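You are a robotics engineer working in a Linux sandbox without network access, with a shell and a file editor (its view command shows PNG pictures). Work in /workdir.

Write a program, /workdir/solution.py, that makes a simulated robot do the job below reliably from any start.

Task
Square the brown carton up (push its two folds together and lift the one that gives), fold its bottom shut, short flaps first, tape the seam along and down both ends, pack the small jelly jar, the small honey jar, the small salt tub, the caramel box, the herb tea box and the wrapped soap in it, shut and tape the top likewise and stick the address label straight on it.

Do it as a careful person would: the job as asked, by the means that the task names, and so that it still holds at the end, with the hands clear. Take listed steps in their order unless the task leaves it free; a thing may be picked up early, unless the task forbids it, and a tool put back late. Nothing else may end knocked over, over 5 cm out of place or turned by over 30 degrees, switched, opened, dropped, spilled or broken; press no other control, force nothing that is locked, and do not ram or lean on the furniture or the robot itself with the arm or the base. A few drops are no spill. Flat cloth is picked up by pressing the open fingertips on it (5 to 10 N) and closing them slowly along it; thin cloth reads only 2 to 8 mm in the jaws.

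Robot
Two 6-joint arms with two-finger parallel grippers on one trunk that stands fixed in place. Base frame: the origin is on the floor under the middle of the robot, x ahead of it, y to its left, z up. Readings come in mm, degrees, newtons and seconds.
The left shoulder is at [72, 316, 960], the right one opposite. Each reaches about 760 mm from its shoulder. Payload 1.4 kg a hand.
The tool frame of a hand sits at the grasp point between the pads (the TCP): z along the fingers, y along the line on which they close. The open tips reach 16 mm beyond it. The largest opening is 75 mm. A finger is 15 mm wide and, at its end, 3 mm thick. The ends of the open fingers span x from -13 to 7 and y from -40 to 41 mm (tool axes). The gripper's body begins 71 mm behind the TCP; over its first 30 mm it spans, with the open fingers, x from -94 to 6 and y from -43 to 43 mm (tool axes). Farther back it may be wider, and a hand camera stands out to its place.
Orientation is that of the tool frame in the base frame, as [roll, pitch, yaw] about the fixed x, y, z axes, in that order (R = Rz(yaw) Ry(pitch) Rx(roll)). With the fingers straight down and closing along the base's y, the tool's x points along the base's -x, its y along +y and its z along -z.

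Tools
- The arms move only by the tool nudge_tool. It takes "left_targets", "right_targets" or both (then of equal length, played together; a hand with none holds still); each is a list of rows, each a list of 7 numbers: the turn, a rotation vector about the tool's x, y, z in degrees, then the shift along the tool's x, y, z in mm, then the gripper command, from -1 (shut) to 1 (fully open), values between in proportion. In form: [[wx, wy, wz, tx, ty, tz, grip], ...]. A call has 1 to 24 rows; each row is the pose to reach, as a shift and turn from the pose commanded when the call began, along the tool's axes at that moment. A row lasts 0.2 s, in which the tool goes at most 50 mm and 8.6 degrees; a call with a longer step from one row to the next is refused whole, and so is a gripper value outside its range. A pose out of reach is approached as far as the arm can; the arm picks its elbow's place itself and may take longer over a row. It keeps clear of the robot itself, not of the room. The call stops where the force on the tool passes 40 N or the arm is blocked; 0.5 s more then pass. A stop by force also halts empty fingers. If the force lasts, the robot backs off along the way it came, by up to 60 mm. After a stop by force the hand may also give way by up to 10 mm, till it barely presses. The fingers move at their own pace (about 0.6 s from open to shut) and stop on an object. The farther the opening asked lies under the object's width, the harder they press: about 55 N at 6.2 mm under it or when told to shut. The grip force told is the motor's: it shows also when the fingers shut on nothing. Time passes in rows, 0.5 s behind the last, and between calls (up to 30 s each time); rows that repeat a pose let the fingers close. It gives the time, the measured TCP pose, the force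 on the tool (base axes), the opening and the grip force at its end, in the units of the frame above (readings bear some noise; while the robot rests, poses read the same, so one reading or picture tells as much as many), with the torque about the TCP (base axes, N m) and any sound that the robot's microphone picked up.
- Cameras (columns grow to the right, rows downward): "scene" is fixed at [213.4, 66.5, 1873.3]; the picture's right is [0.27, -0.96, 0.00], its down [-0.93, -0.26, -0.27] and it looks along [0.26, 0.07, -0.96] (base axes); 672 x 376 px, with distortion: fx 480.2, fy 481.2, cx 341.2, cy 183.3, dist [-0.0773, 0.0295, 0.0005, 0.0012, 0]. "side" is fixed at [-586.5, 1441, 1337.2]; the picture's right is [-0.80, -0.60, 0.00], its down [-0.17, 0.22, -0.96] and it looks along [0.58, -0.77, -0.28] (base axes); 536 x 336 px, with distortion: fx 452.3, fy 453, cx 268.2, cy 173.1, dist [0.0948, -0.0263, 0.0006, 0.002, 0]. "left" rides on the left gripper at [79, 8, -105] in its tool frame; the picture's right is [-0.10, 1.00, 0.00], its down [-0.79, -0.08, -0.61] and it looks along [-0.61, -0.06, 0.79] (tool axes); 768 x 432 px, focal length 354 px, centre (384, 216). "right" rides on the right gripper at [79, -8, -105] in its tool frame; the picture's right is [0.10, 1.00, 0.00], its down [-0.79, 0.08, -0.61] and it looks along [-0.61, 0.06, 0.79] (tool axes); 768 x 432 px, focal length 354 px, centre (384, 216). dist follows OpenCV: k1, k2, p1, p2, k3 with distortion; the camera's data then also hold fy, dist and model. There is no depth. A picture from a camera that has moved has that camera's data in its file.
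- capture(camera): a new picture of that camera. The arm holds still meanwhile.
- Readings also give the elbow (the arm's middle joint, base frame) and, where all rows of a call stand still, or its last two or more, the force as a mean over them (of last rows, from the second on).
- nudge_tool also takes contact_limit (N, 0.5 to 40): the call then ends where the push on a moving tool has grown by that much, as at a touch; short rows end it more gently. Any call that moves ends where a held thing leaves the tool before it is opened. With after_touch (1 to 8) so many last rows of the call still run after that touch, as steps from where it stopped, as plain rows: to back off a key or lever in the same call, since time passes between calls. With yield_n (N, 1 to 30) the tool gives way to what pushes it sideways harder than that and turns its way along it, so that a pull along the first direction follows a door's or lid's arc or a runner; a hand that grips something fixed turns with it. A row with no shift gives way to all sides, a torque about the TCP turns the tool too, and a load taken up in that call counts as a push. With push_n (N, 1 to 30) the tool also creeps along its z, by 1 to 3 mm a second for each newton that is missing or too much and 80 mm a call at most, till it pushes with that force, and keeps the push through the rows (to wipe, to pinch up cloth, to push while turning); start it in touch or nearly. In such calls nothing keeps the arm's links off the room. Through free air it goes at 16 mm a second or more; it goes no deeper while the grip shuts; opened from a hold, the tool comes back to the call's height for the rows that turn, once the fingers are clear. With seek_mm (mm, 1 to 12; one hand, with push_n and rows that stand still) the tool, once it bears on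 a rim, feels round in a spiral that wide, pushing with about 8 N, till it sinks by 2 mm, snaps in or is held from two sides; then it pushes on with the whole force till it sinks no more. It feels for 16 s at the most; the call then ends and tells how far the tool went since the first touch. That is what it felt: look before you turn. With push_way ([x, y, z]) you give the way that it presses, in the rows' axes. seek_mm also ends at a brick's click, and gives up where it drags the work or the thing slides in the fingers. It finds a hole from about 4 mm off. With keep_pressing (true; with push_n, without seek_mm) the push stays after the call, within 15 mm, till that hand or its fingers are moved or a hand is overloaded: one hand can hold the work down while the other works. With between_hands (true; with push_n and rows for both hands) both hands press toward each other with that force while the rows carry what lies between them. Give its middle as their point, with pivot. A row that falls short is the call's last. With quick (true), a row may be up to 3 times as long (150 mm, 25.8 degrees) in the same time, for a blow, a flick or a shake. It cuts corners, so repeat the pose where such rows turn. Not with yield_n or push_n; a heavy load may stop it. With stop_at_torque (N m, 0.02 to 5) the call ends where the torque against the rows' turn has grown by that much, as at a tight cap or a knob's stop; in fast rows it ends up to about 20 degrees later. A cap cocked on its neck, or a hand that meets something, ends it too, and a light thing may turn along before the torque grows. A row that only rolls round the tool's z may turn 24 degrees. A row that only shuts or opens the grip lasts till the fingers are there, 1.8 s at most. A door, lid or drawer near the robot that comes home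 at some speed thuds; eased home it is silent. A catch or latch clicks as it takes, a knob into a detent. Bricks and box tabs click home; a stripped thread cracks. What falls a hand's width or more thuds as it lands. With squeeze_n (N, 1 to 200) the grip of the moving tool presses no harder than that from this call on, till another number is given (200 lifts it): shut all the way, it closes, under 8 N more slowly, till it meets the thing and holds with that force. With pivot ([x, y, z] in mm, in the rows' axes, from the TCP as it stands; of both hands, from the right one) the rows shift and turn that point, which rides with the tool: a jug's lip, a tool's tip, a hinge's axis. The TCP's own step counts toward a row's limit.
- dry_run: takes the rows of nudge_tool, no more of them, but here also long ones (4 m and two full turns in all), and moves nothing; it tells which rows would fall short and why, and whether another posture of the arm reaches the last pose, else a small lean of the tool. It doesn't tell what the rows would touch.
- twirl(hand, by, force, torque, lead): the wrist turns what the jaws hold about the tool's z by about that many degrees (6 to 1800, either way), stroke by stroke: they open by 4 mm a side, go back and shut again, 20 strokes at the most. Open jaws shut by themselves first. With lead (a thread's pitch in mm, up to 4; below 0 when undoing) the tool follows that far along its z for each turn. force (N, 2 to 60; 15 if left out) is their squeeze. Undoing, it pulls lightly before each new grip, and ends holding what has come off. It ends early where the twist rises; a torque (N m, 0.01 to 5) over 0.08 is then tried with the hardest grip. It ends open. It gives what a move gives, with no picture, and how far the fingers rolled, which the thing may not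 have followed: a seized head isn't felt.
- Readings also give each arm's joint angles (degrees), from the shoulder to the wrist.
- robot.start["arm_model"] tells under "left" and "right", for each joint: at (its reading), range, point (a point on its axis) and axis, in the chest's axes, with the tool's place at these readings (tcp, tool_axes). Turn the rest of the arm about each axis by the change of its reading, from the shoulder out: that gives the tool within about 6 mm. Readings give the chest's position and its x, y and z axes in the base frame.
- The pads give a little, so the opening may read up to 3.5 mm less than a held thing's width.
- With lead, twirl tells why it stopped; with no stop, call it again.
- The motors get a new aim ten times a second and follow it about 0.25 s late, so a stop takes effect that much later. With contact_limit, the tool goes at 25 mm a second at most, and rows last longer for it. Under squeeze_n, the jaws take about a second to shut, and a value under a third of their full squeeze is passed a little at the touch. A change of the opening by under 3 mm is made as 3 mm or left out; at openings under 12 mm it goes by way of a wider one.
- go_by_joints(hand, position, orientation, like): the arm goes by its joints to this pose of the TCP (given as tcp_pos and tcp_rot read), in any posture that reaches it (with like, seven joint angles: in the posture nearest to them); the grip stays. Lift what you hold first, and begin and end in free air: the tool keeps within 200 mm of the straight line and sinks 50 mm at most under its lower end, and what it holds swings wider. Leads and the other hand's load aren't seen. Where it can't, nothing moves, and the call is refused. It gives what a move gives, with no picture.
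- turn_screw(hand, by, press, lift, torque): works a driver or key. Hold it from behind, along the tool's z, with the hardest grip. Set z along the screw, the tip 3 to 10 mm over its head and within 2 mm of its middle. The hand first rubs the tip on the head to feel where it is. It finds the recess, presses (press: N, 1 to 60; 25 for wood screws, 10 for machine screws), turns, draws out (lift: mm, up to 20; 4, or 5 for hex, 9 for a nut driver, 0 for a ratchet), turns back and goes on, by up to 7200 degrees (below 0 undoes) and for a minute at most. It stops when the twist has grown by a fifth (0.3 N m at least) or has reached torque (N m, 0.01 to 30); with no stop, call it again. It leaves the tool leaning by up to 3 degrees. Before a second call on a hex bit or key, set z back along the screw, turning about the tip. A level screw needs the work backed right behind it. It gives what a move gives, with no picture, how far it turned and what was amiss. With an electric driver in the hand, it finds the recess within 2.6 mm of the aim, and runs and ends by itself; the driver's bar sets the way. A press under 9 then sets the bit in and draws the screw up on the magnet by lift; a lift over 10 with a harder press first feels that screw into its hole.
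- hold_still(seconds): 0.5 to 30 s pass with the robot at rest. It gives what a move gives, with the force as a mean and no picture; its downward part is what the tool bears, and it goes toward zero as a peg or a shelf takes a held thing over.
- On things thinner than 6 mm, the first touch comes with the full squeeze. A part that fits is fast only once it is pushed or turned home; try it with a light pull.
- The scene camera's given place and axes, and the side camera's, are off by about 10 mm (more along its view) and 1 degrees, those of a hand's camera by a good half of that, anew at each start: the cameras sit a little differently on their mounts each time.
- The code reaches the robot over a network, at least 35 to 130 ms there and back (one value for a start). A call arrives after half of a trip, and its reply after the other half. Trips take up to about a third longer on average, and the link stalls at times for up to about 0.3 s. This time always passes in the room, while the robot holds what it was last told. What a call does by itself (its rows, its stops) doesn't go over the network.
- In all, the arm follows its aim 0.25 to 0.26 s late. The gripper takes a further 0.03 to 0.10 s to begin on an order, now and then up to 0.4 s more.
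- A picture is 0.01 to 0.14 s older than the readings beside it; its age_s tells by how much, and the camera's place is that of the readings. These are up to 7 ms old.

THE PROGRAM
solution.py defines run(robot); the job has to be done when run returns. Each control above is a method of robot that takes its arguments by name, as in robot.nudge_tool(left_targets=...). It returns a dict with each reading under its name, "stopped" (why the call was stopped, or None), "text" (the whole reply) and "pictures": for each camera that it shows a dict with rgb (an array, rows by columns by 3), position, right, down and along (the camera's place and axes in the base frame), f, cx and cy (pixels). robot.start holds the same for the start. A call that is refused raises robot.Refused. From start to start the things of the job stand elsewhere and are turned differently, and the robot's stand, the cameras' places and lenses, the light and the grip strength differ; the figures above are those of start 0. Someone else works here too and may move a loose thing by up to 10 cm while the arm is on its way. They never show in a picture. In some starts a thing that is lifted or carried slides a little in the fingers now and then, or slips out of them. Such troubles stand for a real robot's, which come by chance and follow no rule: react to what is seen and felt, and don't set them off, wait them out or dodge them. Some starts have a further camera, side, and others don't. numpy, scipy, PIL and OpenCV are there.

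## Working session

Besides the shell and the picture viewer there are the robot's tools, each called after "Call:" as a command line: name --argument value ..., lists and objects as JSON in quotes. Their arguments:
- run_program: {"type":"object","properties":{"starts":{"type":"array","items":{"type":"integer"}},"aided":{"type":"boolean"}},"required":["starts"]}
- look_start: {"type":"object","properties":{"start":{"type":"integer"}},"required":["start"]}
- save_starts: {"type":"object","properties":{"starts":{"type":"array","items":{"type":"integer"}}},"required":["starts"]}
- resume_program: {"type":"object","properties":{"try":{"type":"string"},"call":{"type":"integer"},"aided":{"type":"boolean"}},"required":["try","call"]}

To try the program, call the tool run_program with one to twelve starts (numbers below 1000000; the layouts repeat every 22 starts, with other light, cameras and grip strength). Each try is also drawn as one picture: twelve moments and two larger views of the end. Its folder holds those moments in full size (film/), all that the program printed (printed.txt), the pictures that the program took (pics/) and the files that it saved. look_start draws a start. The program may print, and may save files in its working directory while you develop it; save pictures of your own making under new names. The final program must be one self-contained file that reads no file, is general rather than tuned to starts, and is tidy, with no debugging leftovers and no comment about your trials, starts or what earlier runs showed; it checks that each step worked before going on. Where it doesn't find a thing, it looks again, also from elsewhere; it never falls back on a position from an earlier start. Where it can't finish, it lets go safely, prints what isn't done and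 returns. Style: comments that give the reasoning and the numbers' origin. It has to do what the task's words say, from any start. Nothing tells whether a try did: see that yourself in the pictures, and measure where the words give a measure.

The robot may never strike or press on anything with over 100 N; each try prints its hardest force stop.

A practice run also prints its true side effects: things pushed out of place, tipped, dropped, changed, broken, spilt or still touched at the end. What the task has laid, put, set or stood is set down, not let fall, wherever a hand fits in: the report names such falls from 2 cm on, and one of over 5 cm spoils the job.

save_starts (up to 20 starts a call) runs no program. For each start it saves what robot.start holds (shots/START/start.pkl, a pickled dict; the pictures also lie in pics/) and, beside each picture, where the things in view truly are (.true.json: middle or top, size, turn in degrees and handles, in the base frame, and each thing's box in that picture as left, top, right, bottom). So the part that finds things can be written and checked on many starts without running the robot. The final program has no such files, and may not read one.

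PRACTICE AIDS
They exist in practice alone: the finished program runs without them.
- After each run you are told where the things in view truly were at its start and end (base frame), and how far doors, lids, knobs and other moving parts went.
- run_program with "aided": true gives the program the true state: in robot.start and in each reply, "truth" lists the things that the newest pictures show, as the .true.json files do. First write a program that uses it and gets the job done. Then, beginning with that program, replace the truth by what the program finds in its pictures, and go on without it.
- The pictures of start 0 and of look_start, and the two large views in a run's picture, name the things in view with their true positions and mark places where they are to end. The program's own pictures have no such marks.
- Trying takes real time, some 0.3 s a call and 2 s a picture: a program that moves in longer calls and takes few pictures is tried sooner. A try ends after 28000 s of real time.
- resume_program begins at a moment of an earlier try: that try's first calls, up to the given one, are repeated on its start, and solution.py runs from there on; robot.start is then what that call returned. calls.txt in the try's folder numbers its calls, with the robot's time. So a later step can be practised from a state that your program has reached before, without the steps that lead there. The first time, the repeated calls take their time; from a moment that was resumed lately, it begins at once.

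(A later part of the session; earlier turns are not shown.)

```bash
cd /workdir; cat src/a_geom.py src/b_arm.py
```

```text
import re

import cv2
import numpy as np
from scipy.spatial.transform import Rotation

# =====================================================================================
# Geometry. Lengths are in mm, angles in degrees, forces in N, all in the base frame.
# =====================================================================================
X, Y, Z = np.eye(3)
LEVEL = np.array([1.0, 1.0, 0.0])
TABLE = 720.0  # height of the packing table


class Failed(Exception):
    """A step could not be done or did not take."""


def V(*a):
    return np.array(a, float)


def norm(v):
    return np.linalg.norm(v, axis=-1)


def unit(v):
    return np.asarray(v, float) / norm(v)[..., None]


def cosd(a):
    return np.cos(np.radians(a))


def sind(a):
    return np.sin(np.radians(a))


def wrap(a, period=360):
    return (a + period / 2) % period - period / 2


def heading(v):
    return np.degrees(np.arctan2(v[..., 1], v[..., 0]))


def toward(az):
    return np.stack([cosd(az), sind(az), 0 * np.asarray(az, float)], -1)


def rv(x):
    return Rotation.from_rotvec(np.radians(x)).as_matrix()


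def rot(axis, deg):
    return rv(unit(axis) * deg)


def rotvec(R):
    return np.degrees(Rotation.from_matrix(R).as_rotvec())


def frame(z, y):
    """Tool axes with the fingers along z, closing as nearly along y as can be."""
    z = unit(z)
    y = unit(y - z * (y @ z))
    return np.c_[np.cross(y, z), y, z]


def tool(fwd=0, side=0, spin=0, yaw=0):
    """Fingers down, spun about themselves, then tips leant left, then ahead, then all yawed."""
    return rot(Z, yaw) @ rot(Y, -fwd) @ rot(X, side) @ rot(Z, spin) @ frame(-Z, Y)


def leaning(tilt, az, camera):
    """Fingers `tilt` off the vertical with their tips toward heading az, the camera toward the other heading."""
    z = toward(az) * sind(tilt) - Z * cosd(tilt)
    return frame(z, np.cross(z, toward(camera) + Z * (toward(camera) @ z) / cosd(tilt)))


def block(middle, half, axes=np.eye(3)):
    return np.asarray(middle, float), np.asarray(half, float), axes


def block_distance(points, box):
    d = abs((points - box[0]) @ box[2]) - box[1]
    return norm(np.maximum(d, 0)) + np.minimum(d.max(-1), 0)


def distance(points, blocks):
    return np.min([block_distance(points, box) for box in blocks], 0)


def corners(box):
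    signs = np.array([(i, j, k) for i in (-1, 1) for j in (-1, 1) for k in (-1, 1)])
    return box[0] + (signs * box[1]) @ box[2].T


def drum(middle, radius, z0, z1):
    ring = toward(np.arange(0, 360, 18)) * radius + middle * LEVEL
    return np.r_[ring + Z * z0, ring + Z * z1]


# =====================================================================================
# The arms. Link lengths and joint ranges are those of robot.start["arm_model"].
# `side` is -1 for the left arm and +1 for the right one, which is its mirror image.
# =====================================================================================
SHOULDER, UPPER, FORE, WRIST, FORE_BEND = 20.0, 264.0, 252.2, 74.0, 13.77
TCP = V(44, 0, 166.3)  # from the wrist's centre, in tool axes
Q_LO, Q_HI = V(-148, -88, 2, -88, 2, -118), V(173, 118, 175, 88, 178, 118)
TIP = V(-3, 0, 16)  # the end of the shut fingers


def base(side):
    return V(60, -300 * side, 960)


def forward(side, q):
    """TCP, tool axes and the skeleton for joint angles q[..., 6]."""
    u = toward(side * q[..., 0])
    n = np.cross(Z, u)

    def ray(elevation):
        return cosd(elevation)[..., None] * u + sind(elevation)[..., None] * Z

    e = 90 - q[..., 1]
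    S = base(side) + SHOULDER * u
    E = S + UPPER * ray(e)
    P = E + FORE * ray(e - q[..., 2] + FORE_BEND)
    d = ray(e - q[..., 2] - q[..., 3])
    W = P + WRIST * d
    x5 = np.cross(n, d)
    a5, a6 = side * (q[..., 4:5] - 90), side * q[..., 5:6]
    y5, z = n * cosd(a5) + d * sind(a5), d * cosd(a5) - n * sind(a5)
    R = np.stack([x5 * cosd(a6) + y5 * sind(a6), y5 * cosd(a6) - x5 * sind(a6), z], -1)
    return W + R @ TCP, R, (S, E, P, W, n, x5)


def inverse(side, p, R):
    """Joint angles (elbow up) and their margin to the nearest limit, below 0 if out of reach."""
    def dot(a, b):
        return (a * b).sum(-1)

    w = p - R @ TCP - base(side)
    az = heading(w)
    u = toward(az)
    n, z = np.cross(Z, u), R[..., 2]
    e = np.degrees(np.arctan2(z[..., 2], dot(z, u)))
    e = np.where(e > 90, e - 360, e)
    d = cosd(e)[..., None] * u + sind(e)[..., None] * Z
    x5 = np.cross(n, d)
    a5 = np.degrees(np.arctan2(-dot(n, z), dot(d, z)))
    a6 = np.degrees(np.arctan2(-dot(x5, R[..., 1]), dot(x5, R[..., 0])))
    r, h = dot(w, u) - SHOULDER - WRIST * cosd(e), w[..., 2] - WRIST * sind(e)
    span = np.hypot(r, h)
    bend = np.degrees(np.arccos(np.clip((span ** 2 - UPPER ** 2 - FORE ** 2) / (2 * UPPER * FORE), -1, 1)))
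    e1 = np.degrees(np.arctan2(h, r) + np.arctan2(FORE * sind(bend), UPPER + FORE * cosd(bend)))
    q = np.stack([side * az, 90 - e1, bend + FORE_BEND, wrap(e1 - bend - FORE_BEND - e),
                  90 + side * a5, side * a6], -1)
    # A nearly straight elbow may flip over, so the last 20 degrees count as out of reach.
    elbow = bend - 20 - np.maximum(0, span - UPPER - FORE)
    return q, np.minimum(np.minimum(q - Q_LO, Q_HI - q).min(-1), elbow)


def joint_axes(side, q):
    p, R, (S, E, P, W, n, x5) = forward(side, q)
    return np.array([side * Z, n, n, n, side * x5, side * R[:, 2]]), np.array([base(side), S, E, P, W, W]), p, R


def lever(side, q, point):
    """Joint torques (N m) per newton at a point given in tool axes: 6 x 3."""
    axes, origins, p, R = joint_axes(side, q)
    return np.cross(axes, (p + R @ point - origins) / 1000)


def own_weight(side, q):
    """Joint torques from the links' weight. The masses are rough: only the pattern matters."""
    axes, o, _, R = joint_axes(side, q)
    torque = np.zeros(6)
    for kg, middle, k in ((1.2, (o[1] + o[2]) / 2, 2), (1.0, (o[2] + o[3]) / 2, 3),
                          (0.5, (o[3] + o[4]) / 2, 4), (0.8, o[4] + R @ V(10, 0, 60), 6)):
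        torque[:k] += np.cross(axes[:k], (middle - o[:k]) / 1000) @ (-9.81 * kg * Z)
    return torque


FINGER_ENDS = [0, 1, 2, 9, 10, 11]  # the balls of hand_balls that are meant to touch things
HAND_BALLS = 24


def hand_balls(side, gap):
    """Balls (x, y, z, radius) that cover the fingers, their flared roots, the body and the camera."""
    g, balls = gap / 2, []
    for k in (1, -1):
        balls += [(-3, k * (g + 2), 10, 5), (-5, k * (g + 4), -3, 8), (-8, k * (g + 7), -20, 12),
                  (-25, k * (g + 8), -35, 13), (-8, k * (g + 12), -47, 15), (-42, k * (g + 12), -54, 15),
                  (-76, k * (g + 12), -56, 15), (-14, k * 25, -72, 20), (-74, k * 25, -72, 20)]
    balls += [(-44, 0, -100, 32), (-44, 0, -135, 32), (-44, 0, -166, 34),
              (82, -8 * side, -108, 20), (10, 0, -135, 8), (45, 0, -128, 8)]
    return np.array(balls, float)


def arm_balls(side, q, gap, held=None):
    """Middles and radii of balls that cover the hand, the links and what the hand holds."""
    p, R, (S, E, P, W, _, x5) = forward(side, q)
    own = hand_balls(side, gap) if held is None else np.r_[hand_balls(side, gap), held]
    links = [W - 70 * x5, (W + P) / 2 - 30 * x5] + [P + (E - P) * t for t in (0, .2, .4, .6, .8, 1)] \
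        + [E + (S - E) * t for t in (.2, .4, .6)]
    middles = np.concatenate([p[..., None, :] + np.einsum('...ij,kj->...ki', R, own[:, :3]),
                              np.stack(links, -2)], -2)
    return middles, np.r_[own[:, 3], 40, 38, 38, 36, 36, 36, 42, 52, 42, 36, 36]


# =====================================================================================
# Driving the arms. The joints are springs around their command, so a push is made by
# commanding the deflection that it needs, and is felt as the deflection that is left.
# =====================================================================================
STIFFNESS = V(80, 80, 80, 10, 10, 10)  # N m per radian
STICTION = V(.25, .6, .55, .42, .42, .42)  # degrees that a joint stops short of its command
PLAY = V(.1, .07, .03, .05, .06, .06)  # degrees that a link trails its motor

# An arm's error against its readings: joint offsets, flex (degrees per N m), the shift and
# the tilt of its foot, the shift and the turn of its camera. Usual values and their spread:
OFFSET, FLEX, FOOT, TILT, CAM_SHIFT, CAM_TURN = (slice(0, 6), slice(6, 12), slice(12, 15), slice(15, 17),
                                                 slice(17, 20), slice(20, 23))
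USUAL_ERROR = np.r_[0, -.5, .5, 0, 0, 0, [.08] * 3, [.65] * 3, 0, 0, 1, 0, -.8, [0] * 6]
ERROR_SPREAD = np.r_[.8, 1, 1, 2.3, 2, 2, [.04] * 3, [.3] * 3, 3, 3, 2, .3, .3, [5] * 3, [.5] * 3]


def opening(mm):
    """The gripper command for this gap."""
    return mm / 37.5 - 1


class Arm:
    def __init__(self, bot, name):
        self.bot, self.name, self.side = bot, name, -1 if name == 'left' else 1
        self.usual, self.spread = USUAL_ERROR.copy(), ERROR_SPREAD.copy()
        self.error = self.usual.copy()
        # The readings are true to some mm with the hand upright over the middle of its work.
        self.home_q = inverse(self.side, V(450, -200 * self.side, 780), tool())[0]
        self.home_torque = own_weight(self.side, self.home_q)
        self.load = None  # the weight in hand (N) and its middle in tool axes
        self.held = None  # balls that cover the thing in hand
        self.grip, self.push, self.lag = 1.0, None, np.zeros(6)
        self.recalibrate()
        self.resync()

    @property
    def gap(self):
        return self.bot.reading[self.name + '_finger_gap']

    @property
    def pushing(self):
        return 0 * X if self.push is None else self.push[0]

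    def joints(self):
        """The motors' angles, from the pose reading, which has the finer steps."""
        r = self.bot.reading
        R = Rotation.from_euler('xyz', r[self.name + '_tcp_rot'], degrees=True).as_matrix()
        return inverse(self.side, V(*r[self.name + '_tcp_pos']), R)[0]

    def foot(self, error):
        """The tilt and the shift that take the ideal arm to the real one."""
        T = rv(np.r_[error[TILT], 0])
        bent = self.home_q + error[OFFSET] + error[FLEX] * self.home_torque
        return T, forward(self.side, self.home_q)[0] + error[FOOT] - T @ forward(self.side, bent)[0]

    def recalibrate(self):
        self.tilt, self.shift = self.foot(self.error)
        self.bias = self.error[OFFSET] + self.error[FLEX] * self.home_torque

    def resync(self):
        """After a stop, the controller's command is where the arm stands, give or take the friction."""
        q = self.joints()
        self.push, self.trim, self.lag, self.adrift = None, 0 * X, np.zeros(6), True
        self.command, self.goal, self.aim = q + self.deflection(q, None), q, self.pose()

    def burden(self, q, push):
        """Joint torques from the load in hand and from the push (force, point) being made."""
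        torque = np.zeros(6)
        if self.load:
            torque -= lever(self.side, q, self.load[1]) @ Z * self.load[0]
        if push is not None:
            torque -= lever(self.side, q, push[1]) @ push[0]
        return torque

    def deflection(self, q, push):
        return -np.degrees(self.burden(q, push) / STIFFNESS)

    def torque(self, q, push=None):
        return own_weight(self.side, q) + self.burden(q, push)

    def real(self, q, push=None):
        """The true pose at these motor angles."""
        p, R, _ = forward(self.side, q + self.error[OFFSET] + self.error[FLEX] * self.torque(q, push))
        return self.tilt @ p + self.shift, self.tilt @ R

    def pose(self):
        return self.real(self.joints() - PLAY * self.lag / STICTION, self.push)

    def at(self, point):
        p, R = self.pose()
        return p + R @ point

    def reach(self, p, R):
        """Motor angles for true poses, without the change of flex, and their margin to the limits."""
        q, margin = inverse(self.side, (p - self.shift) @ self.tilt, self.tilt.T @ R)
        q = q - self.bias
        return q, np.minimum(margin, np.minimum(q - Q_LO, Q_HI - q).min(-1))

    def motors(self, p, R, push=None):
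        q, margin = self.reach(p, R)
        return q - self.error[FLEX] * (self.torque(q, push) - self.home_torque), margin

    def reaching(self, R, *places, point=0 * X):
        """These tool axes, leant outward as little as gives the joints 6 degrees to spare at all the places."""
        axis = np.cross(places[0] - base(self.side), Z)
        return max((rot(axis, lean) @ R for lean in range(0, 50, 3)),
                   key=lambda A: min(6, *(self.reach(p - A @ point, A)[1] for p in places)))

    def balls(self, q=None, gap=None):
        q = self.goal if q is None else q
        middles, radii = arm_balls(self.side, q + self.bias, (self.grip + 1) * 37.5 if gap is None else gap, self.held)
        return middles @ self.tilt.T + self.shift, radii

    def detours(self, q):
        """q itself, and postures near it with the hand drawn up, back or out."""
        p, R, _ = forward(self.side, q)
        out = unit((p - base(self.side)) * LEVEL)
        aside = np.cross(out, Z) * self.side
        found = [q]
        for d in (Z * 50, Z * 100, Z * 170, -R[:, 2] * 50, -R[:, 2] * 100, Z * 90 - out * 70, Z * 150 - out * 120,
                  Z * 110 + aside * 110):
            x = q
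            for _ in range(4):  # damped least squares, in which a degree counts as 1.2 mm
                axes, origins, p1, R1 = joint_axes(self.side, x)
                M = np.c_[np.radians(np.cross(axes, p1 - origins)), axes * 1.2]
                x = x + np.linalg.solve(M @ M.T + 0.5 * np.eye(6), M @ np.r_[p + d - p1, rotvec(R @ R1.T) * 1.2])
                x = np.clip(x, np.maximum(Q_LO + 6, V(-180, -180, 40, -180, -180, -180)), Q_HI - 6)
            found.append(x)
        return np.array(found)

    def felt(self, point=TIP):
        """The force that the hand exerts at this point of the tool."""
        q = self.joints()
        torque = np.radians(self.command - q - self.deflection(q, None)) * STIFFNESS
        trust = 1 / (np.radians(STICTION) * STIFFNESS)
        return np.linalg.lstsq(lever(self.side, q, point) * trust[:, None], torque * trust, rcond=None)[0]

    def steer(self, way, point=TIP, most=15, rows=1, rolling=False, slack=0):
        """Rows to a waypoint as a stiff arm would go: the push is put right by what it has lacked so far.

        When rolling, that is done only across the waypoint's own push. Friction leaves errors of some mm,
        which are not worth a hard push where the arm is stiff: hence the slack, in mm per N.
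        """
        to, R, grip, force = way
        force = self.pushing - self.trim if force is None else force
        across = np.eye(3) - rolling * np.outer(force, force) / (force @ force + 1e-6)
        M = lever(self.side, self.joints(), point)
        give = 1000 * M.T @ (M / STIFFNESS[:, None]) + slack * np.eye(3)
        error = across @ (self.aim[0] + self.aim[1] @ point - self.at(point))
        push = force + across @ (self.trim + np.linalg.solve(give, error))
        push = push * min(1, most / (norm(push) + 1e-6))
        return [(*row[:4], push - force) for row in self.plan([(to, R, grip, push)], point, rows=rows)]

    def plan(self, ways, point=0 * X, step=44, turn=7.8, rows=None, by_joints=False):
        """Rows along waypoints (where `point` of the tool goes, tool axes, grip, push there).

        What a waypoint leaves out, or gives as None, stays as it was.
        """
        (p0, R0), grip, push, out = self.aim, self.grip, self.push, []
        for way in ways:
            to, R, new_grip, force = (*way, None, None, None)[:4]
            R = R0 if R is None else R
            start = p0 + R0 @ point
            to = start if to is None else to
            p, spin = to - R @ point, rotvec(R0.T @ R)
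            grip = grip if new_grip is None else new_grip
            before = 0 * X if push is None else push[0]
            push = push if force is None else (force, point if point.any() else TIP)
            (qa, _), (qb, margin) = self.motors(p0, R0), self.motors(p, R)
            if margin < -8:
                raise Failed(f'the {self.name} hand cannot reach {to.round()}')
            count = rows or max(1, int(np.ceil(max(norm(to - start) / step, norm(p - p0) / step, norm(spin) / turn,
                                                   abs(qb - qa).max() / turn * by_joints))))
            for t in np.arange(1, count + 1) / count:
                now = None if push is None else (before + (push[0] - before) * t, push[1])
                Rt = R0 @ rv(spin * t)
                q = qa + (qb - qa) * t if by_joints else self.motors(start + (to - start) * t - Rt @ point, Rt, now)[0]
                out.append((q, grip, now, (p, R), 0 * X))
            p0, R0 = p, R
        return out


class Bot:
    def __init__(self, robot):
        self.robot, self.reading = robot, robot.start
        self.left, self.right = self.arms = Arm(self, 'left'), Arm(self, 'right')
        self.scene_error, self.greys = np.zeros(6), {}
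        self.heard = ''
        # The plate that carries both shoulders; the controller refuses to come near it.
        self.room = [block((42, 0, 872), (140, 430, 38))]
        self.things = []

    def other(self, arm):
        return self.right if arm is self.left else self.left

    def call(self, name, **arguments):
        reply = getattr(self.robot, name)(**arguments)
        if 'left_tcp_pos' in reply:
            self.reading = reply
        self.heard += ' '.join(line for line in reply['text'].split('\n') if 'heard' in line)
        return reply

    def look(self, arm=None):
        """A new picture from this hand, or from the scene camera."""
        name = arm.name if arm else 'scene'
        return View(self.call('capture', camera=name)['pictures'][name], self, arm)

    def play(self, plans, **options):
        """Plays the arms' rows together. Tells whether they ran to their end."""
        count = max(map(len, plans.values()))
        commands = {}
        for arm, plan in plans.items():
            commands[arm] = []
            for q, grip, push, aim, trim in plan + plan[-1:] * (count - len(plan)):
                arm.lag = np.clip(arm.lag + q - arm.goal, -STICTION, STICTION)
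                command = np.clip(q + arm.deflection(q, push) + arm.lag * (1 + PLAY / STICTION), Q_LO + 1.5, Q_HI - 1.5)
                command[2] = max(command[2], FORE_BEND + 16)
                commands[arm].append((command, grip))
                arm.goal, arm.grip, arm.push, arm.aim, arm.trim = q, grip, push, aim, trim
        rows, last = {arm: [] for arm in plans}, {arm: arm.command for arm in plans}
        for i in range(count):
            parts = 1  # a row may go 50 mm and 8.6 degrees
            for arm in plans:
                p, R, _ = forward(arm.side, np.array([last[arm], commands[arm][i][0]]))
                parts = max(parts, int(np.ceil(max(norm(p[1] - p[0]) / 46, norm(rotvec(R[0].T @ R[1])) / 8))))
            for arm in plans:
                q, grip = commands[arm][i]
                rows[arm] += [(last[arm] + (q - last[arm]) * j / parts, grip) for j in range(1, parts + 1)]
                last[arm] = q
        return all(self.send({arm: part[i:i + 24] for arm, part in rows.items()}, options)
                   for i in range(0, len(rows[arm]), 24))

    def send(self, rows, options):
        """One call of rows (joint command, grip). Where it ends early, the arms take up from where they are."""
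        targets, paths = {}, {}
        for arm, part in rows.items():
            paths[arm] = np.array([arm.command] + [q for q, _ in part])
            p, R, _ = forward(arm.side, paths[arm])
            targets[arm.name + '_targets'] = np.c_[rotvec(R[0].T @ R[1:]), (p[1:] - p[0]) @ R[0], [g for _, g in part]].tolist()
            arm.command = paths[arm][-1]
        reply = self.call('nudge_tool', **targets, **options)
        short = {arm: re.search(r'row (\d+).*?short by ([\d.]+) mm', str(text)) for arm in rows
                 for key, text in reply.items() if key.startswith(arm.name) and 'out of reach' in key}
        if not reply['stopped'] and not short:
            return True
        last = [int(match[1]) for match in short.values() if match and not reply['stopped']]
        for arm, path in paths.items():
            arm.resync()
            if last:  # the row that fell short was the last one, and its command stays
                before, after = path[min(last) - 1:min(last) + 1]
                step = norm(forward(arm.side, after)[0] - forward(arm.side, before)[0])
                arm.command = after + (before - after) * min(1, float(short[arm][2]) / (step + 0.1) if short.get(arm) else 0)
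        return False

    def anchor(self, arm):
        """Rows are relative, and a stop leaves their origin in doubt. A move by joints is absolute and settles it."""
        p, R, _ = forward(arm.side, arm.command)
        try:
            self.call('go_by_joints', hand=arm.name, position=p.tolist(), like=list(self.reading[arm.name + '_joint angles']),
                      orientation=Rotation.from_matrix(R).as_euler('xyz', degrees=True).tolist())
            arm.adrift = False
        except self.robot.Refused:
            pass

    def move(self, arm, to=None, R=None, grip=None, force=None, **how):
        return self.play({arm: arm.plan([(to, R, grip, force)], **how)})

    def move_both(self, left, right, **how):
        """Both hands go to their waypoints in step."""
        ways = dict(zip(self.arms, (left, right)))
        how.setdefault('rows', max(len(arm.plan([way], **how)) for arm, way in ways.items()))
        return self.play({arm: arm.plan([way], **how) for arm, way in ways.items()})

    def creep(self, arm, ways, point=TIP, answer=None, **how):
        """Steers through waypoints, one call each. answer(push) gives the other arm's rows."""
        for way in ways:
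            rows = arm.steer(way, point, **how)
            self.play({arm: rows, self.other(arm): answer(rows[-1][2][0])} if answer else {arm: rows})

    def obstacles(self, *spared):
        return self.room + [b for t in self.things if t not in spared and t.x is not None for b in t.blocks()]

    def clearance(self, arm, q, gap, blocks, touching=False, other=None):
        """How near the arm comes to anything at q[..., 6]. The finger ends may be meant to touch."""
        middles, radii = arm.balls(q, gap)
        d = middles[..., 2] - TABLE
        for box in blocks:
            d = np.minimum(d, block_distance(middles, box))
        if touching:
            d[..., FINGER_ENDS] = 99
        for middle, radius in zip(*(other or self.other(arm).balls())):
            d = np.minimum(d, norm(middles - middle) - radius - 10)
        return (d - radii).min(-1)

    def rate(self, arm, tcps, Rs, gap, blocks, room=20, touching=True, other=None, weight=1):
        """Merit of hand poses [choice, step]: their clearance up to `room` mm and their margin up to 15 degrees."""
        q, margin = arm.reach(tcps, np.broadcast_to(Rs, tcps.shape + (3,)))
        merit = np.minimum(margin.min(-1), 15) - 100 * (margin.min(-1) < 2)
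        within = merit > -50
        merit[within] += weight * np.minimum(self.clearance(arm, q[within], gap, blocks, touching, other).min(-1), room)
        return merit

    def route(self, arm, to, R, grip=None, point=0 * X, spared=()):
        """Rows to a pose, by way of the two detours that keep best clear of everything (30 mm if they can)."""
        grip = arm.grip if grip is None else grip
        gap, blocks = (max(grip, arm.grip) + 1) * 37.5, self.obstacles(*spared)
        goal, margin = arm.reach(to - R @ point, R)
        if margin < -5:
            raise Failed(f'the {arm.name} hand cannot reach {to.round()}')

        def cost(qa, qb, count):
            q = qa[..., None, :] + (qb - qa)[..., None, :] * np.linspace(0, 1, count)[:, None]
            p, Rs, _ = forward(arm.side, q)
            turn = np.arccos(np.clip(((Rs[..., 1:, :, :] * Rs[..., :-1, :, :]).sum((-1, -2)) - 1) / 2, -1, 1))
            rows = np.maximum(norm(np.diff(p, axis=-2)) / 44, np.degrees(turn) / 7.8).sum(-1)
            near = np.maximum(0, 30 - self.clearance(arm, q, gap, blocks))
            return rows * (1 + (near ** 2 / 60 + 3 * np.maximum(0, near - 24)).mean(-1)) + 0.3 * (rows > 0.01)

        outs, ins = arm.detours(arm.reach(*arm.aim)[0]), arm.detours(goal)
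        total = cost(outs[0], outs, 5)[:, None] + cost(outs[:, None], ins[None], 12) + cost(ins, goal, 5)
        i, j = np.unravel_index(total.argmin(), total.shape)
        ways = [arm.real(q) for q in [outs[i]] * bool(i) + [ins[j]] * bool(j)] + [(to - R @ point, R)]
        return arm.plan([(*way, grip, 0 * X) for way in ways], by_joints=True)

    def go(self, arm, to, R, grip=None, **how):
        """Goes to a pose in free air."""
        for _ in range(3):
            if self.play({arm: self.route(arm, to, R, grip, **how)}):
                if arm.adrift:
                    self.anchor(arm)
                return
        raise Failed(f'the {arm.name} arm was stopped on its way')
```

```bash
cd /workdir; cat src/c_see.py; cat src/e_survey.py
```

```text
# =====================================================================================
# Seeing. Things are unions of convex parts, and their outlines are fitted to colour edges.
# The same fit, with the arms' errors set free, calibrates the arms and the cameras.
# =====================================================================================
FULL = 190  # colour classes are kept as bytes, with room for a third more than a full match


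class View:
    """One picture, scaled so that the grey table reads (1, 1, 1), and its camera's place."""

    def __init__(self, picture, bot, arm=None):
        self.K = np.array([[picture['f'], 0, picture['cx']],
                           [0, picture.get('fy', picture['f']), picture['cy']], [0, 0, 1.0]])
        raw = np.asarray(picture['rgb'], np.uint8)
        if picture.get('dist') is not None:
            raw = cv2.undistort(raw, self.K, np.asarray(picture['dist'], float))
        self.raw, self.arm, self.maps = raw, arm, {}
        u, _, vt = np.linalg.svd(np.c_[picture['right'], picture['down'], picture['along']])
        self.told = np.asarray(picture['position'], float), u @ vt
        self.postures = [(a, a.joints(), a.gap) for a in bot.arms]
        if arm:
            q = arm.joints()
            self.q, self.gap, self.torque = q - PLAY * arm.lag / STICTION, arm.gap, arm.torque(q, arm.push)
            p, R, _ = forward(arm.side, q)
            self.mount = R.T @ (self.told[0] - p), R.T @ self.told[1]
        self.error = arm.error if arm else bot.scene_error
        self.place()
        self.grey = self.table_grey(bot.greys.setdefault(arm.name if arm else 'scene', []))

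    @property
    def rgb(self):
        return cv2.GaussianBlur(self.raw.astype(np.float32), (0, 0), 0.7) / self.grey

    def pose(self, error):
        if not self.arm:
            return self.told[0] + error[:3], rv(error[3:]) @ self.told[1]
        p, R, _ = forward(self.arm.side, self.q + error[OFFSET] + error[FLEX] * self.torque)
        T, shift = self.arm.foot(error)
        return T @ (p + R @ (self.mount[0] + error[CAM_SHIFT])) + shift, T @ R @ rv(error[CAM_TURN]) @ self.mount[1]

    def place(self):
        """Takes up the present calibration, and marks what the robot itself hides."""
        self.eye, self.axes = self.pose(self.error)
        self.hidden = np.where(self.raw.max(-1) == 0, 1, 0).astype(np.uint8)
        for arm, q, gap in self.postures:
            middles, radii = arm.balls(q, gap)
            skip = HAND_BALLS if arm is self.arm else 0
            for pixel, depth, r in zip(*self.project(middles[skip:]), radii[skip:]):
                if depth > 1.5 * r and abs(pixel).max() < 3000:
                    cv2.circle(self.hidden, tuple(map(int, pixel)), int(self.K[0, 0] * (r + 10) / depth), 1, -1)
        if self.arm:
            g = self.gap / 2
            finger = [(7, g - 2, 19), (7, g + 5, 19), (-12, g - 2, 17), (-26, g - 2, -20), (-92, g - 2, -50),
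                      (8, g + 32, -50), (8, g + 32, -72), (8, g - 2, -72)]
            slides = [(x, y, z) for x in (8, -94) for y in (-g - 30, g + 30) for z in (-60, -72)]
            for part in (V(*finger), V(*finger) * V(1, -1, 1), V(*slides)):
                Q = (part - self.mount[0] - self.error[CAM_SHIFT]) @ self.mount[1] @ self.K.T
                fill(self.hidden, Q[:, :2] / Q[:, 2:])

    def project(self, points):
        Q = (points - self.eye) @ self.axes @ self.K.T
        return Q[..., :2] / np.maximum(Q[..., 2:], 1), Q[..., 2]

    def ray(self, pixels):
        return np.c_[pixels, np.ones(len(pixels))] @ np.linalg.inv(self.K).T @ self.axes.T

    def sample(self, image, points):
        """The picture's values at these points, and which of the points are in sight."""
        pixels, depth = self.project(points)
        height, width = self.hidden.shape
        u, v = np.rint(np.clip(pixels, -1, 2000)).astype(int).T
        u, v = u.T, v.T
        seen = (depth > 30) & (u >= 0) & (v >= 0) & (u < width) & (v < height)
        u, v = u * seen, v * seen
        return image[v, u], seen & (self.hidden[v, u] == 0)

    def table_grey(self, known):
        """The table's colour. A camera keeps its cast, so a picture with little table in it takes that of the others."""
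        rgb, seen = self.sample(self.raw, grid(np.arange(330, 760, 8), np.arange(-540, 640, 8), [TABLE]))
        rgb = rgb[seen] + 1.0
        dull = rgb[(np.ptp(rgb, axis=1) < 0.22 * rgb.max(1)) & (rgb.max(1) > 50)]
        if len(dull) > 100:
            known.append(np.median(dull, 0))
        return np.float32(known[-1] if len(dull) > 100 else np.median(known or self.raw.reshape(-1, 3), 0))

    def map(self, colour):
        """How well each pixel fits a colour class, from 0 to FULL."""
        if colour not in self.maps:
            r, g, b = np.moveaxis(self.rgb, -1, 0)
            total = r + g + b + 0.3  # the constant keeps the grain of dark pixels out
            self.maps[colour] = (FULL * colour((r - b) / total, (2 * g - r - b) / total, total / 3.3)).astype(np.uint8)
        return self.maps[colour]


def sightings(views, colour, points):
    """The sum of a colour class over the views that show each point, and their number."""
    samples = [view.sample(view.map(colour), points) for view in views]
    return sum(value * seen / FULL for value, seen in samples), sum(seen for _, seen in samples)


def fill(image, pixels):
    hull = cv2.convexHull(np.clip(pixels * 4, -30000, 30000).astype(np.int32))
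    cv2.fillConvexPoly(image, hull, 1, shift=2)


def ramp(x, zero, one):
    return np.clip((x - zero) / (one - zero), 0, 1)


class Thing:
    """Something to be seen: x holds its pose, `spread` how far a fit may expect to move each entry."""
    spread = V(25, 25, 15)
    reaches, enough = (12, 8, 5, 3), (0.45, 15)  # for a fit: the search widths, and the least support and points
    yaws, turns = (0,), (0,)  # the headings that a search tries, and those that the fits after it add

    def __init__(self, name, colour, x=None):
        self.name, self.colour, self.x = name, colour, x
        self.support = 0.0  # the share of its visible outline that the last fit found
        self.found = 0  # the number of outline points that it found

    @property
    def p(self):
        return V(self.x[0], self.x[1], TABLE)

    def parts(self, x):
        raise NotImplementedError

    def bulk(self):
        """The parts that can hide other things."""
        return self.parts(self.x)

    def confirm(self, views, others, pose):
        """Fits the outline from this pose on, and tells whether enough of it was there."""
        self.x = pose if self.x is None else np.r_[pose, self.x[3:]]
        fit(views, [self], others, self.reaches)
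        return self.support > self.enough[0] and self.found > self.enough[1]


def outline(view, thing, others):
    """Points every 5 px on the thing's outline: the corners they lie between, pixels, normals."""
    shape = view.hidden.shape
    own, hidden = np.zeros(shape, np.uint8), view.hidden.copy()
    for other in others:
        if other is not thing and other.x is not None:
            for part in other.bulk():
                pixels, depth = view.project(part)
                if depth.min() > 20:
                    fill(hidden, pixels + 3 * unit(pixels - pixels.mean(0)))
    rows, first = [], 0
    for part in thing.parts(thing.x):
        pixels, depth = view.project(part)
        if depth.min() > 20:
            fill(own, pixels)
            hull = cv2.convexHull(pixels.astype(np.float32), returnPoints=False)[:, 0]
            for i, j in zip(hull, np.roll(hull, -1)):
                edge = pixels[j] - pixels[i]
                count = min(int(norm(edge) / 5 + 0.6), 200)
                if count:
                    t = (np.arange(count) + 0.5) / count
                    normal = unit(V(edge[1], -edge[0]))
                    # Even steps in the picture are uneven along the edge itself.
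                    rows.append(np.c_[np.full((count, 2), (first + i, first + j)),
                                      t * depth[i] / (t * depth[i] + (1 - t) * depth[j]),
                                      pixels[i] + t[:, None] * edge, np.tile(normal, (count, 1))])
        first += len(part)
    rows = np.concatenate(rows) if rows else np.zeros((0, 7))
    rows = rows[(rows[:, 3:5] > 6).all(1) & (rows[:, 3:5] < V(*shape[::-1]) - 7).all(1)]
    u, v = np.rint(rows[:, 3:5] + 2.5 * rows[:, 5:]).astype(int).T
    return rows[(own[v, u] == 0) & (hidden[v, u] == 0)], hidden


def find_edges(image, hidden, rows, reach):
    """For each outline point, how far out along its normal the colour steps down, and how much."""
    half = max(2.0, reach / 3)
    steps = np.arange(-reach - half, reach + half + 0.01, half / 4)
    grid = (rows[:, None, 3:5] + rows[:, None, 5:] * steps[:, None]).astype(np.float32)
    values = cv2.remap(image, grid[..., 0], grid[..., 1], cv2.INTER_LINEAR)
    blind = cv2.remap(hidden, grid[..., 0], grid[..., 1], cv2.INTER_NEAREST, borderValue=1)
    window = np.lib.stride_tricks.sliding_window_view
    drop = window(values, 9, 1) @ V(1, 1, 1, 1, 0, -1, -1, -1, -1) / (4 * FULL) * (window(blind, 9, 1).max(-1) == 0)
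    steps = steps[4:-4]
    k = (drop * (1 - 0.3 * abs(steps) / reach)).argmax(1)
    i, inner = np.arange(len(k)), k.clip(1, len(steps) - 2)
    a, b, c = drop[i, inner - 1], drop[i, inner], drop[i, inner + 1]
    offset = steps[inner] + half / 4 * np.clip(0.5 * (a - c) / np.minimum(a - 2 * b + c, -1e-6), -1, 1)
    return offset, b * (k == inner)


SCENE_SPREAD = V(8, 8, 15, 0.8, 0.8, 0.8)  # the scene camera is told to about 10 mm and 1 degree
SHAKE = V(1, 1, 1, 0.15, 0.15, 0.15)  # what calibration leaves of one picture's own error


def fit(views, things, others=(), reaches=(12, 8, 5, 3, 3), calibrate=False, spread=None):
    """Gauss-Newton fit of the things' poses, with the edges searched ever nearer (px)."""
    cameras = {v.arm: v.error for v in views} if calibrate else {}
    errors = list(cameras.values())
    shakes = [np.zeros(6) for _ in views]
    for t in things:
        t.x = np.array(t.x, float)
    unknown = errors + [t.x for t in things] + shakes
    sigma = np.concatenate([arm.spread if arm else SCENE_SPREAD for arm in cameras]
                           + [t.spread if spread is None else spread for t in things] + [SHAKE] * len(views))
    first = dict(zip(map(id, unknown), np.cumsum([0] + [len(u) for u in unknown])))
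    prior = np.concatenate([arm.usual if arm else np.zeros(6) for arm in cameras] + unknown[len(errors):])

    def columns(u):
        return slice(first[id(u)], first[id(u)] + len(u))

    for reach in reaches:
        H, g = np.diag(sigma ** -2.0), (prior - np.concatenate(unknown)) / sigma ** 2
        points = [np.concatenate(t.parts(t.x)) for t in things]
        slopes = [np.stack([(np.concatenate(t.parts(t.x + 0.1 * d)) - P) / 0.1 for d in np.eye(len(t.x))], -1)
                  for t, P in zip(things, points)]
        counts = np.zeros((len(things), 2))
        for view, shake in zip(views, shakes):
            eye, axes = view.pose(view.error)
            view.eye, view.axes = eye + shake[:3], rv(shake[3:]) @ axes
            if calibrate:
                moved = [view.pose(view.error + 0.01 * d) for d in np.eye(len(view.error))]
                sway = np.array([np.r_[e - eye, rotvec(a @ axes.T)] for e, a in moved]).T / 0.01
            for thing, P, dP, count in zip(things, points, slopes, counts):
                rows, hidden = outline(view, thing, others)
                if len(rows) < 3:
                    continue
                zoom = view.K[0, 0] / norm(thing.p - view.eye)  # px per mm
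                offset, drop = find_edges(view.map(thing.colour), hidden, rows, max(3, reach * min(1, 1.5 * zoom)))
                i, j, t = rows[:, 0].astype(int), rows[:, 1].astype(int), rows[:, 2:3]
                sight = P[i] * (1 - t) + P[j] * t - view.eye
                n = rows[:, 5:]
                pull = np.c_[n, -(n * rows[:, 3:5]).sum(1)] @ view.K @ view.axes.T / (sight @ view.axes[:, 2:])
                J = np.zeros((len(rows), len(prior)))
                J[:, columns(thing.x)] = np.einsum('ni,nik->nk', pull, dP[i] * (1 - t[..., None]) + dP[j] * t[..., None])
                J[:, columns(shake)] = -np.c_[pull, np.radians(np.cross(sight, pull))]
                if calibrate:
                    J[:, columns(view.error)] = J[:, columns(shake)] @ sway
                scale = max(1.0, reach / 3)
                weight = ramp(drop, 0.15, 0.45) / (scale ** 2 + offset ** 2)
                H += J.T @ (J * weight[:, None])
                g += J.T @ (weight * offset)
                count += ((drop > 0.2) & (abs(offset) < 2)).sum(), len(rows)
        step = np.linalg.solve(H, g)
        for u in unknown:
            u += step[columns(u)]
    for arm in filter(None, cameras):
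        arm.recalibrate()
    for view in views:
        view.eye, view.axes = view.pose(view.error)
    doubt = np.sqrt(np.diag(np.linalg.inv(H)))
    for thing, (found, tried) in zip(things, counts):
        thing.found, thing.support, thing.doubt = int(found), found / max(tried, 1), doubt[columns(thing.x)]


def search(views, probes, xs, ys, yaws, taken=()):
    """Scores poses on a grid by probes: groups of (points in the thing's axes, colour, wanted 1 or 0).

    Each group gives the mean agreement over all sightings of its points; the worst group counts most.
    """
    poses = np.stack(np.meshgrid(xs, ys, yaws, indexing='ij'), -1).reshape(-1, 3).astype(float)
    score = np.ones(len(poses))
    for box in taken:
        score *= block_distance(poses * LEVEL + Z * box[0][2], box) > 12
    alive = np.nonzero(score)[0]
    for points, colour, wanted in probes if len(alive) else ():
        for some in np.array_split(alive, len(alive) // 8000 + 1):
            along = toward(poses[some, 2])[:, None]
            world = (poses[some, None] * LEVEL + along * points[:, :1]
                     + np.cross(Z, along) * points[:, 1:2] + Z * (TABLE + points[:, 2:]))
            total, count = (a.sum(1) for a in sightings(views, colour, world))
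            score[some] *= (total if wanted else count - total) / (count + 0.3 * len(points))
        keep = score[alive] > 0.25 * score[alive].max()
        score[alive[~keep]] = 0
        alive = alive[keep]
        if not len(alive):
            break
    return poses, score


def grid(xs, ys, zs):
    return np.stack(np.meshgrid(xs, ys, zs, indexing='ij'), -1).reshape(-1, 3).astype(float)


def find_mount(arm, views):
    """Where the camera sits on the hand, from the two open fingertips.

    They are what stays dark in all pictures. Their ends lie at (4.3, +-39, 16) in tool axes.
    """
    grey = np.max([v.rgb.mean(-1) for v in views], 0)
    dark = (grey < 0.5 * (np.percentile(grey[300:350, 150:620], 20) + np.median(grey[110:150, 220:550])))
    count, labels = cv2.connectedComponents(dark.astype(np.uint8))
    tips = []
    for x0, x1 in ((220, 384), (384, 550)):
        finger = np.bincount(labels[260:300, x0:x1].ravel(), minlength=count + 1)[1:].argmax() + 1
        ys, xs = np.nonzero(labels[:, x0:x1] == finger)
        if len(ys):
            tips.append((x0 + xs[ys <= ys.min() + 2].mean(), ys.min() - 1.0, 1))
    if len(tips) == 2:
        view = views[0]
        rays = unit(V(*tips) @ np.linalg.inv(view.K).T @ view.mount[1].T)
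        across = [np.eye(3) - np.outer(r, r) for r in rays]
        ends = [V(4.3, k * (view.gap / 2 + 1.5), 16) for k in (-1, 1)]
        eye = np.linalg.solve(sum(across), sum(A @ e for A, e in zip(across, ends)))
        if norm(eye - view.mount[0]) < 40 and max(norm(A @ (e - eye)) for A, e in zip(across, ends)) < 1.5:
            arm.error[CAM_SHIFT] = arm.usual[CAM_SHIFT] = eye - view.mount[0]
            arm.spread[CAM_SHIFT] = 0.7
            return True
    return False


# =====================================================================================
# Looking round. The hands take pictures of the flat carton from very different postures:
# as it must come out at one place in all of them, they tell each arm's errors.
# =====================================================================================
# Postures of the right hand, which the left one takes mirrored: TCP, then lean ahead, lean aside, spin, yaw.
REST = (240, -330, 990, 5, 0, 0, 0)
NEAR, FAR = (310, -350, 975, -6, 0, 0, -8), (400, -320, 960, 5, 10, -35, 0)
WIDE, WIDE_FAR = (310, -500, 990, 0, 0, 0, -35), (420, -480, 980, 10, 0, -20, -20)  # the left side has no fence
SIDEWAYS, AHEAD, ROLLED = (350, -290, 935, 0, 40, 30, 0), (290, -300, 980, 40, -10, 20, 0), (340, -300, 950, 40, 20, 100, 0)
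ACROSS, OVER, BEYOND = (350, -30, 910, 30, 40, -30, 0), (330, -40, 920, 20, -20, 30, 0), (490, -40, 950, 40, 10, 90, 0)
WATCH = (300, -240, 1000, 25, 0, 0, 48)  # shows the middle of the table and doesn't hide it from above
ROUND = ((WIDE, NEAR), (WIDE_FAR, FAR), (SIDEWAYS, ACROSS), (ROLLED, OVER), (ROLLED, BEYOND), (AHEAD, ROLLED),
         (OVER, ROLLED), (BEYOND, AHEAD), (ACROSS, SIDEWAYS), (NEAR, REST))


def posture(arm, numbers):
    x, y, z, ahead, aside, spin, yaw = numbers
    return V(x, y * arm.side, z), tool(ahead, aside * arm.side, spin * arm.side, yaw * arm.side)


def rest(bot, *arms, grip=None):
    """Takes the hands out of the way of the work and of the scene camera."""
    for arm in arms or bot.arms:
        if norm(arm.aim[0] - posture(arm, REST)[0]) > 5:
            bot.go(arm, *posture(arm, REST), grip)


def look_round(bot):
    views = []
    for pair in ((REST, REST),) + ROUND:
        moved = [arm for arm, new in zip(bot.arms, pair) if norm(arm.aim[0] - posture(arm, new)[0]) > 5]
        bot.move_both(*[(*posture(arm, new), 1) for arm, new in zip(bot.arms, pair)], by_joints=True)
        views += [bot.look(arm) for arm in moved + [None] * (not views)]
    return views


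def calibrate(bot, views, things, reaches):
    fit(views, things, bot.things, reaches, calibrate=True)
    for view in views:
        view.place()


def rough_errors(arm, views, sheet):
    """Draws errors at random, ever nearer to the best so far: the fit needs the sheet within 30 px to begin with."""
    rims = [rim(185 + out, 127 + out, 10) for out in (-30, -12, 12, 30)]
    points, signs = local(sheet.x, np.concatenate(rims)), np.repeat((1, 1, -1, -1), len(rims[0]))
    random = np.random.default_rng(0)

    def merit(error):
        for view in views:
            view.eye, view.axes = view.pose(error)
        total, count = sightings(views, card, points)
        return signs @ (total - count / 2) - norm((error - arm.usual) / arm.spread) ** 2

    for scale in (0.7, 0.5, 0.4, 0.3, 0.2):
        arm.error[:] = max([arm.error, *arm.error + scale * arm.spread * random.normal(size=(50, len(arm.error)))], key=merit)


def survey(bot, views):
    for arm in bot.arms:
        find_mount(arm, [v for v in views if v.arm is arm])
    for view in views:
        view.place()
    bot.carton = Sheet()
    poses, score = search(views[:5], bot.carton.probes(), np.arange(250, 720, 12), np.arange(-350, 400, 12), Sheet.yaws)
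    if score.max() < 0.25:
        raise Failed('the flat carton is not to be seen')
    bot.carton.x = poses[score.argmax()]
    bot.things = [bot.carton]
    fit([view for view in views if not view.arm], bot.things, reaches=(12, 8, 5))
    for arm in bot.arms:
        rough_errors(arm, [view for view in views if view.arm is arm], bot.carton)
    calibrate(bot, views, bot.things, (30, 20, 12))
    calibrate(bot, views, bot.things, (8, 5, 3))
    bot.board, bot.gun, bot.label, bot.items = Board(), Gun(), Label(), [Item(name) for name in GOODS]
    for thing in [bot.board, bot.gun, bot.label] + bot.items:
        locate(views, thing, bot.things)
        bot.things.append(thing)
    calibrate(bot, views, [t for t in bot.things if t is not bot.board and t.x is not None], (4, 3, 3))
    bot.fence = find_fence(views)
    bot.room.append(block((600, bot.fence - 100, 1000), (900, 100, 1000)))
    for thing in bot.things:
        if thing.x is None and thing is not bot.board:
            look_for(bot, thing, views, bot.arms)
    bot.gun_home = None
    # The table reaches at least as near to the robot as what lies on it.
    bot.edge = min(corners(bot.carton.blocks()[0])[:, 0].min() + 15, min(item.p[0] for item in bot.items) - 30)


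def watch(bot, *arms):
    """Takes the hands to where they see the work."""
    for arm in arms:
        if norm(arm.aim[0] - posture(arm, WATCH)[0]) > 5:
            bot.go(arm, *posture(arm, WATCH), 1)


def look_for(bot, thing, views, arms):
    """Searches the whole table for a thing, with more and more pictures from these arms."""
    for pair in ((WATCH, WATCH), (WIDE, NEAR), (WIDE_FAR, FAR), (SIDEWAYS, ACROSS)):
        for arm in arms:
            bot.go(arm, *posture(arm, pair[arm is bot.right]), 1)
        views = views + [bot.look(camera) for camera in (None, *arms)]
        if locate(views, thing, bot.things):
            return
    raise Failed(f'the {thing.name} is not to be seen')


def follow(bot, thing, *cameras):
    """Finds a thing afresh, as it may have been moved, and tells how far.

    A camera is an arm, or None for the scene. If the arms had to go and look for it, the answer is infinite.
    """
    before = thing.x
    views = [bot.look(camera) for camera in cameras]
    if not thing.confirm(views, bot.things, before[:3]) or thing.support < thing.enough[0] + 0.12:
        thing.x = before
        views += [bot.look(camera) for camera in (None, *bot.arms) if camera not in cameras]
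        if not locate(views, thing, bot.things, before):
            look_for(bot, thing, [], [arm for arm in cameras if arm])
            return np.inf
    return norm(thing.x[:2] - before[:2])


def hover(bot, thing, poses, grip, point=0 * X, also=()):
    """Takes hands to their poses(), which depend on where the thing is, and looks from there until it has stayed put."""
    for _ in range(4):
        for arm, pose in poses().items():
            bot.go(arm, *pose, grip, point=point)
        if follow(bot, thing, None, *poses(), *also) < 20:
            return
    raise Failed(f'the {thing.name} does not stay in its place')
```

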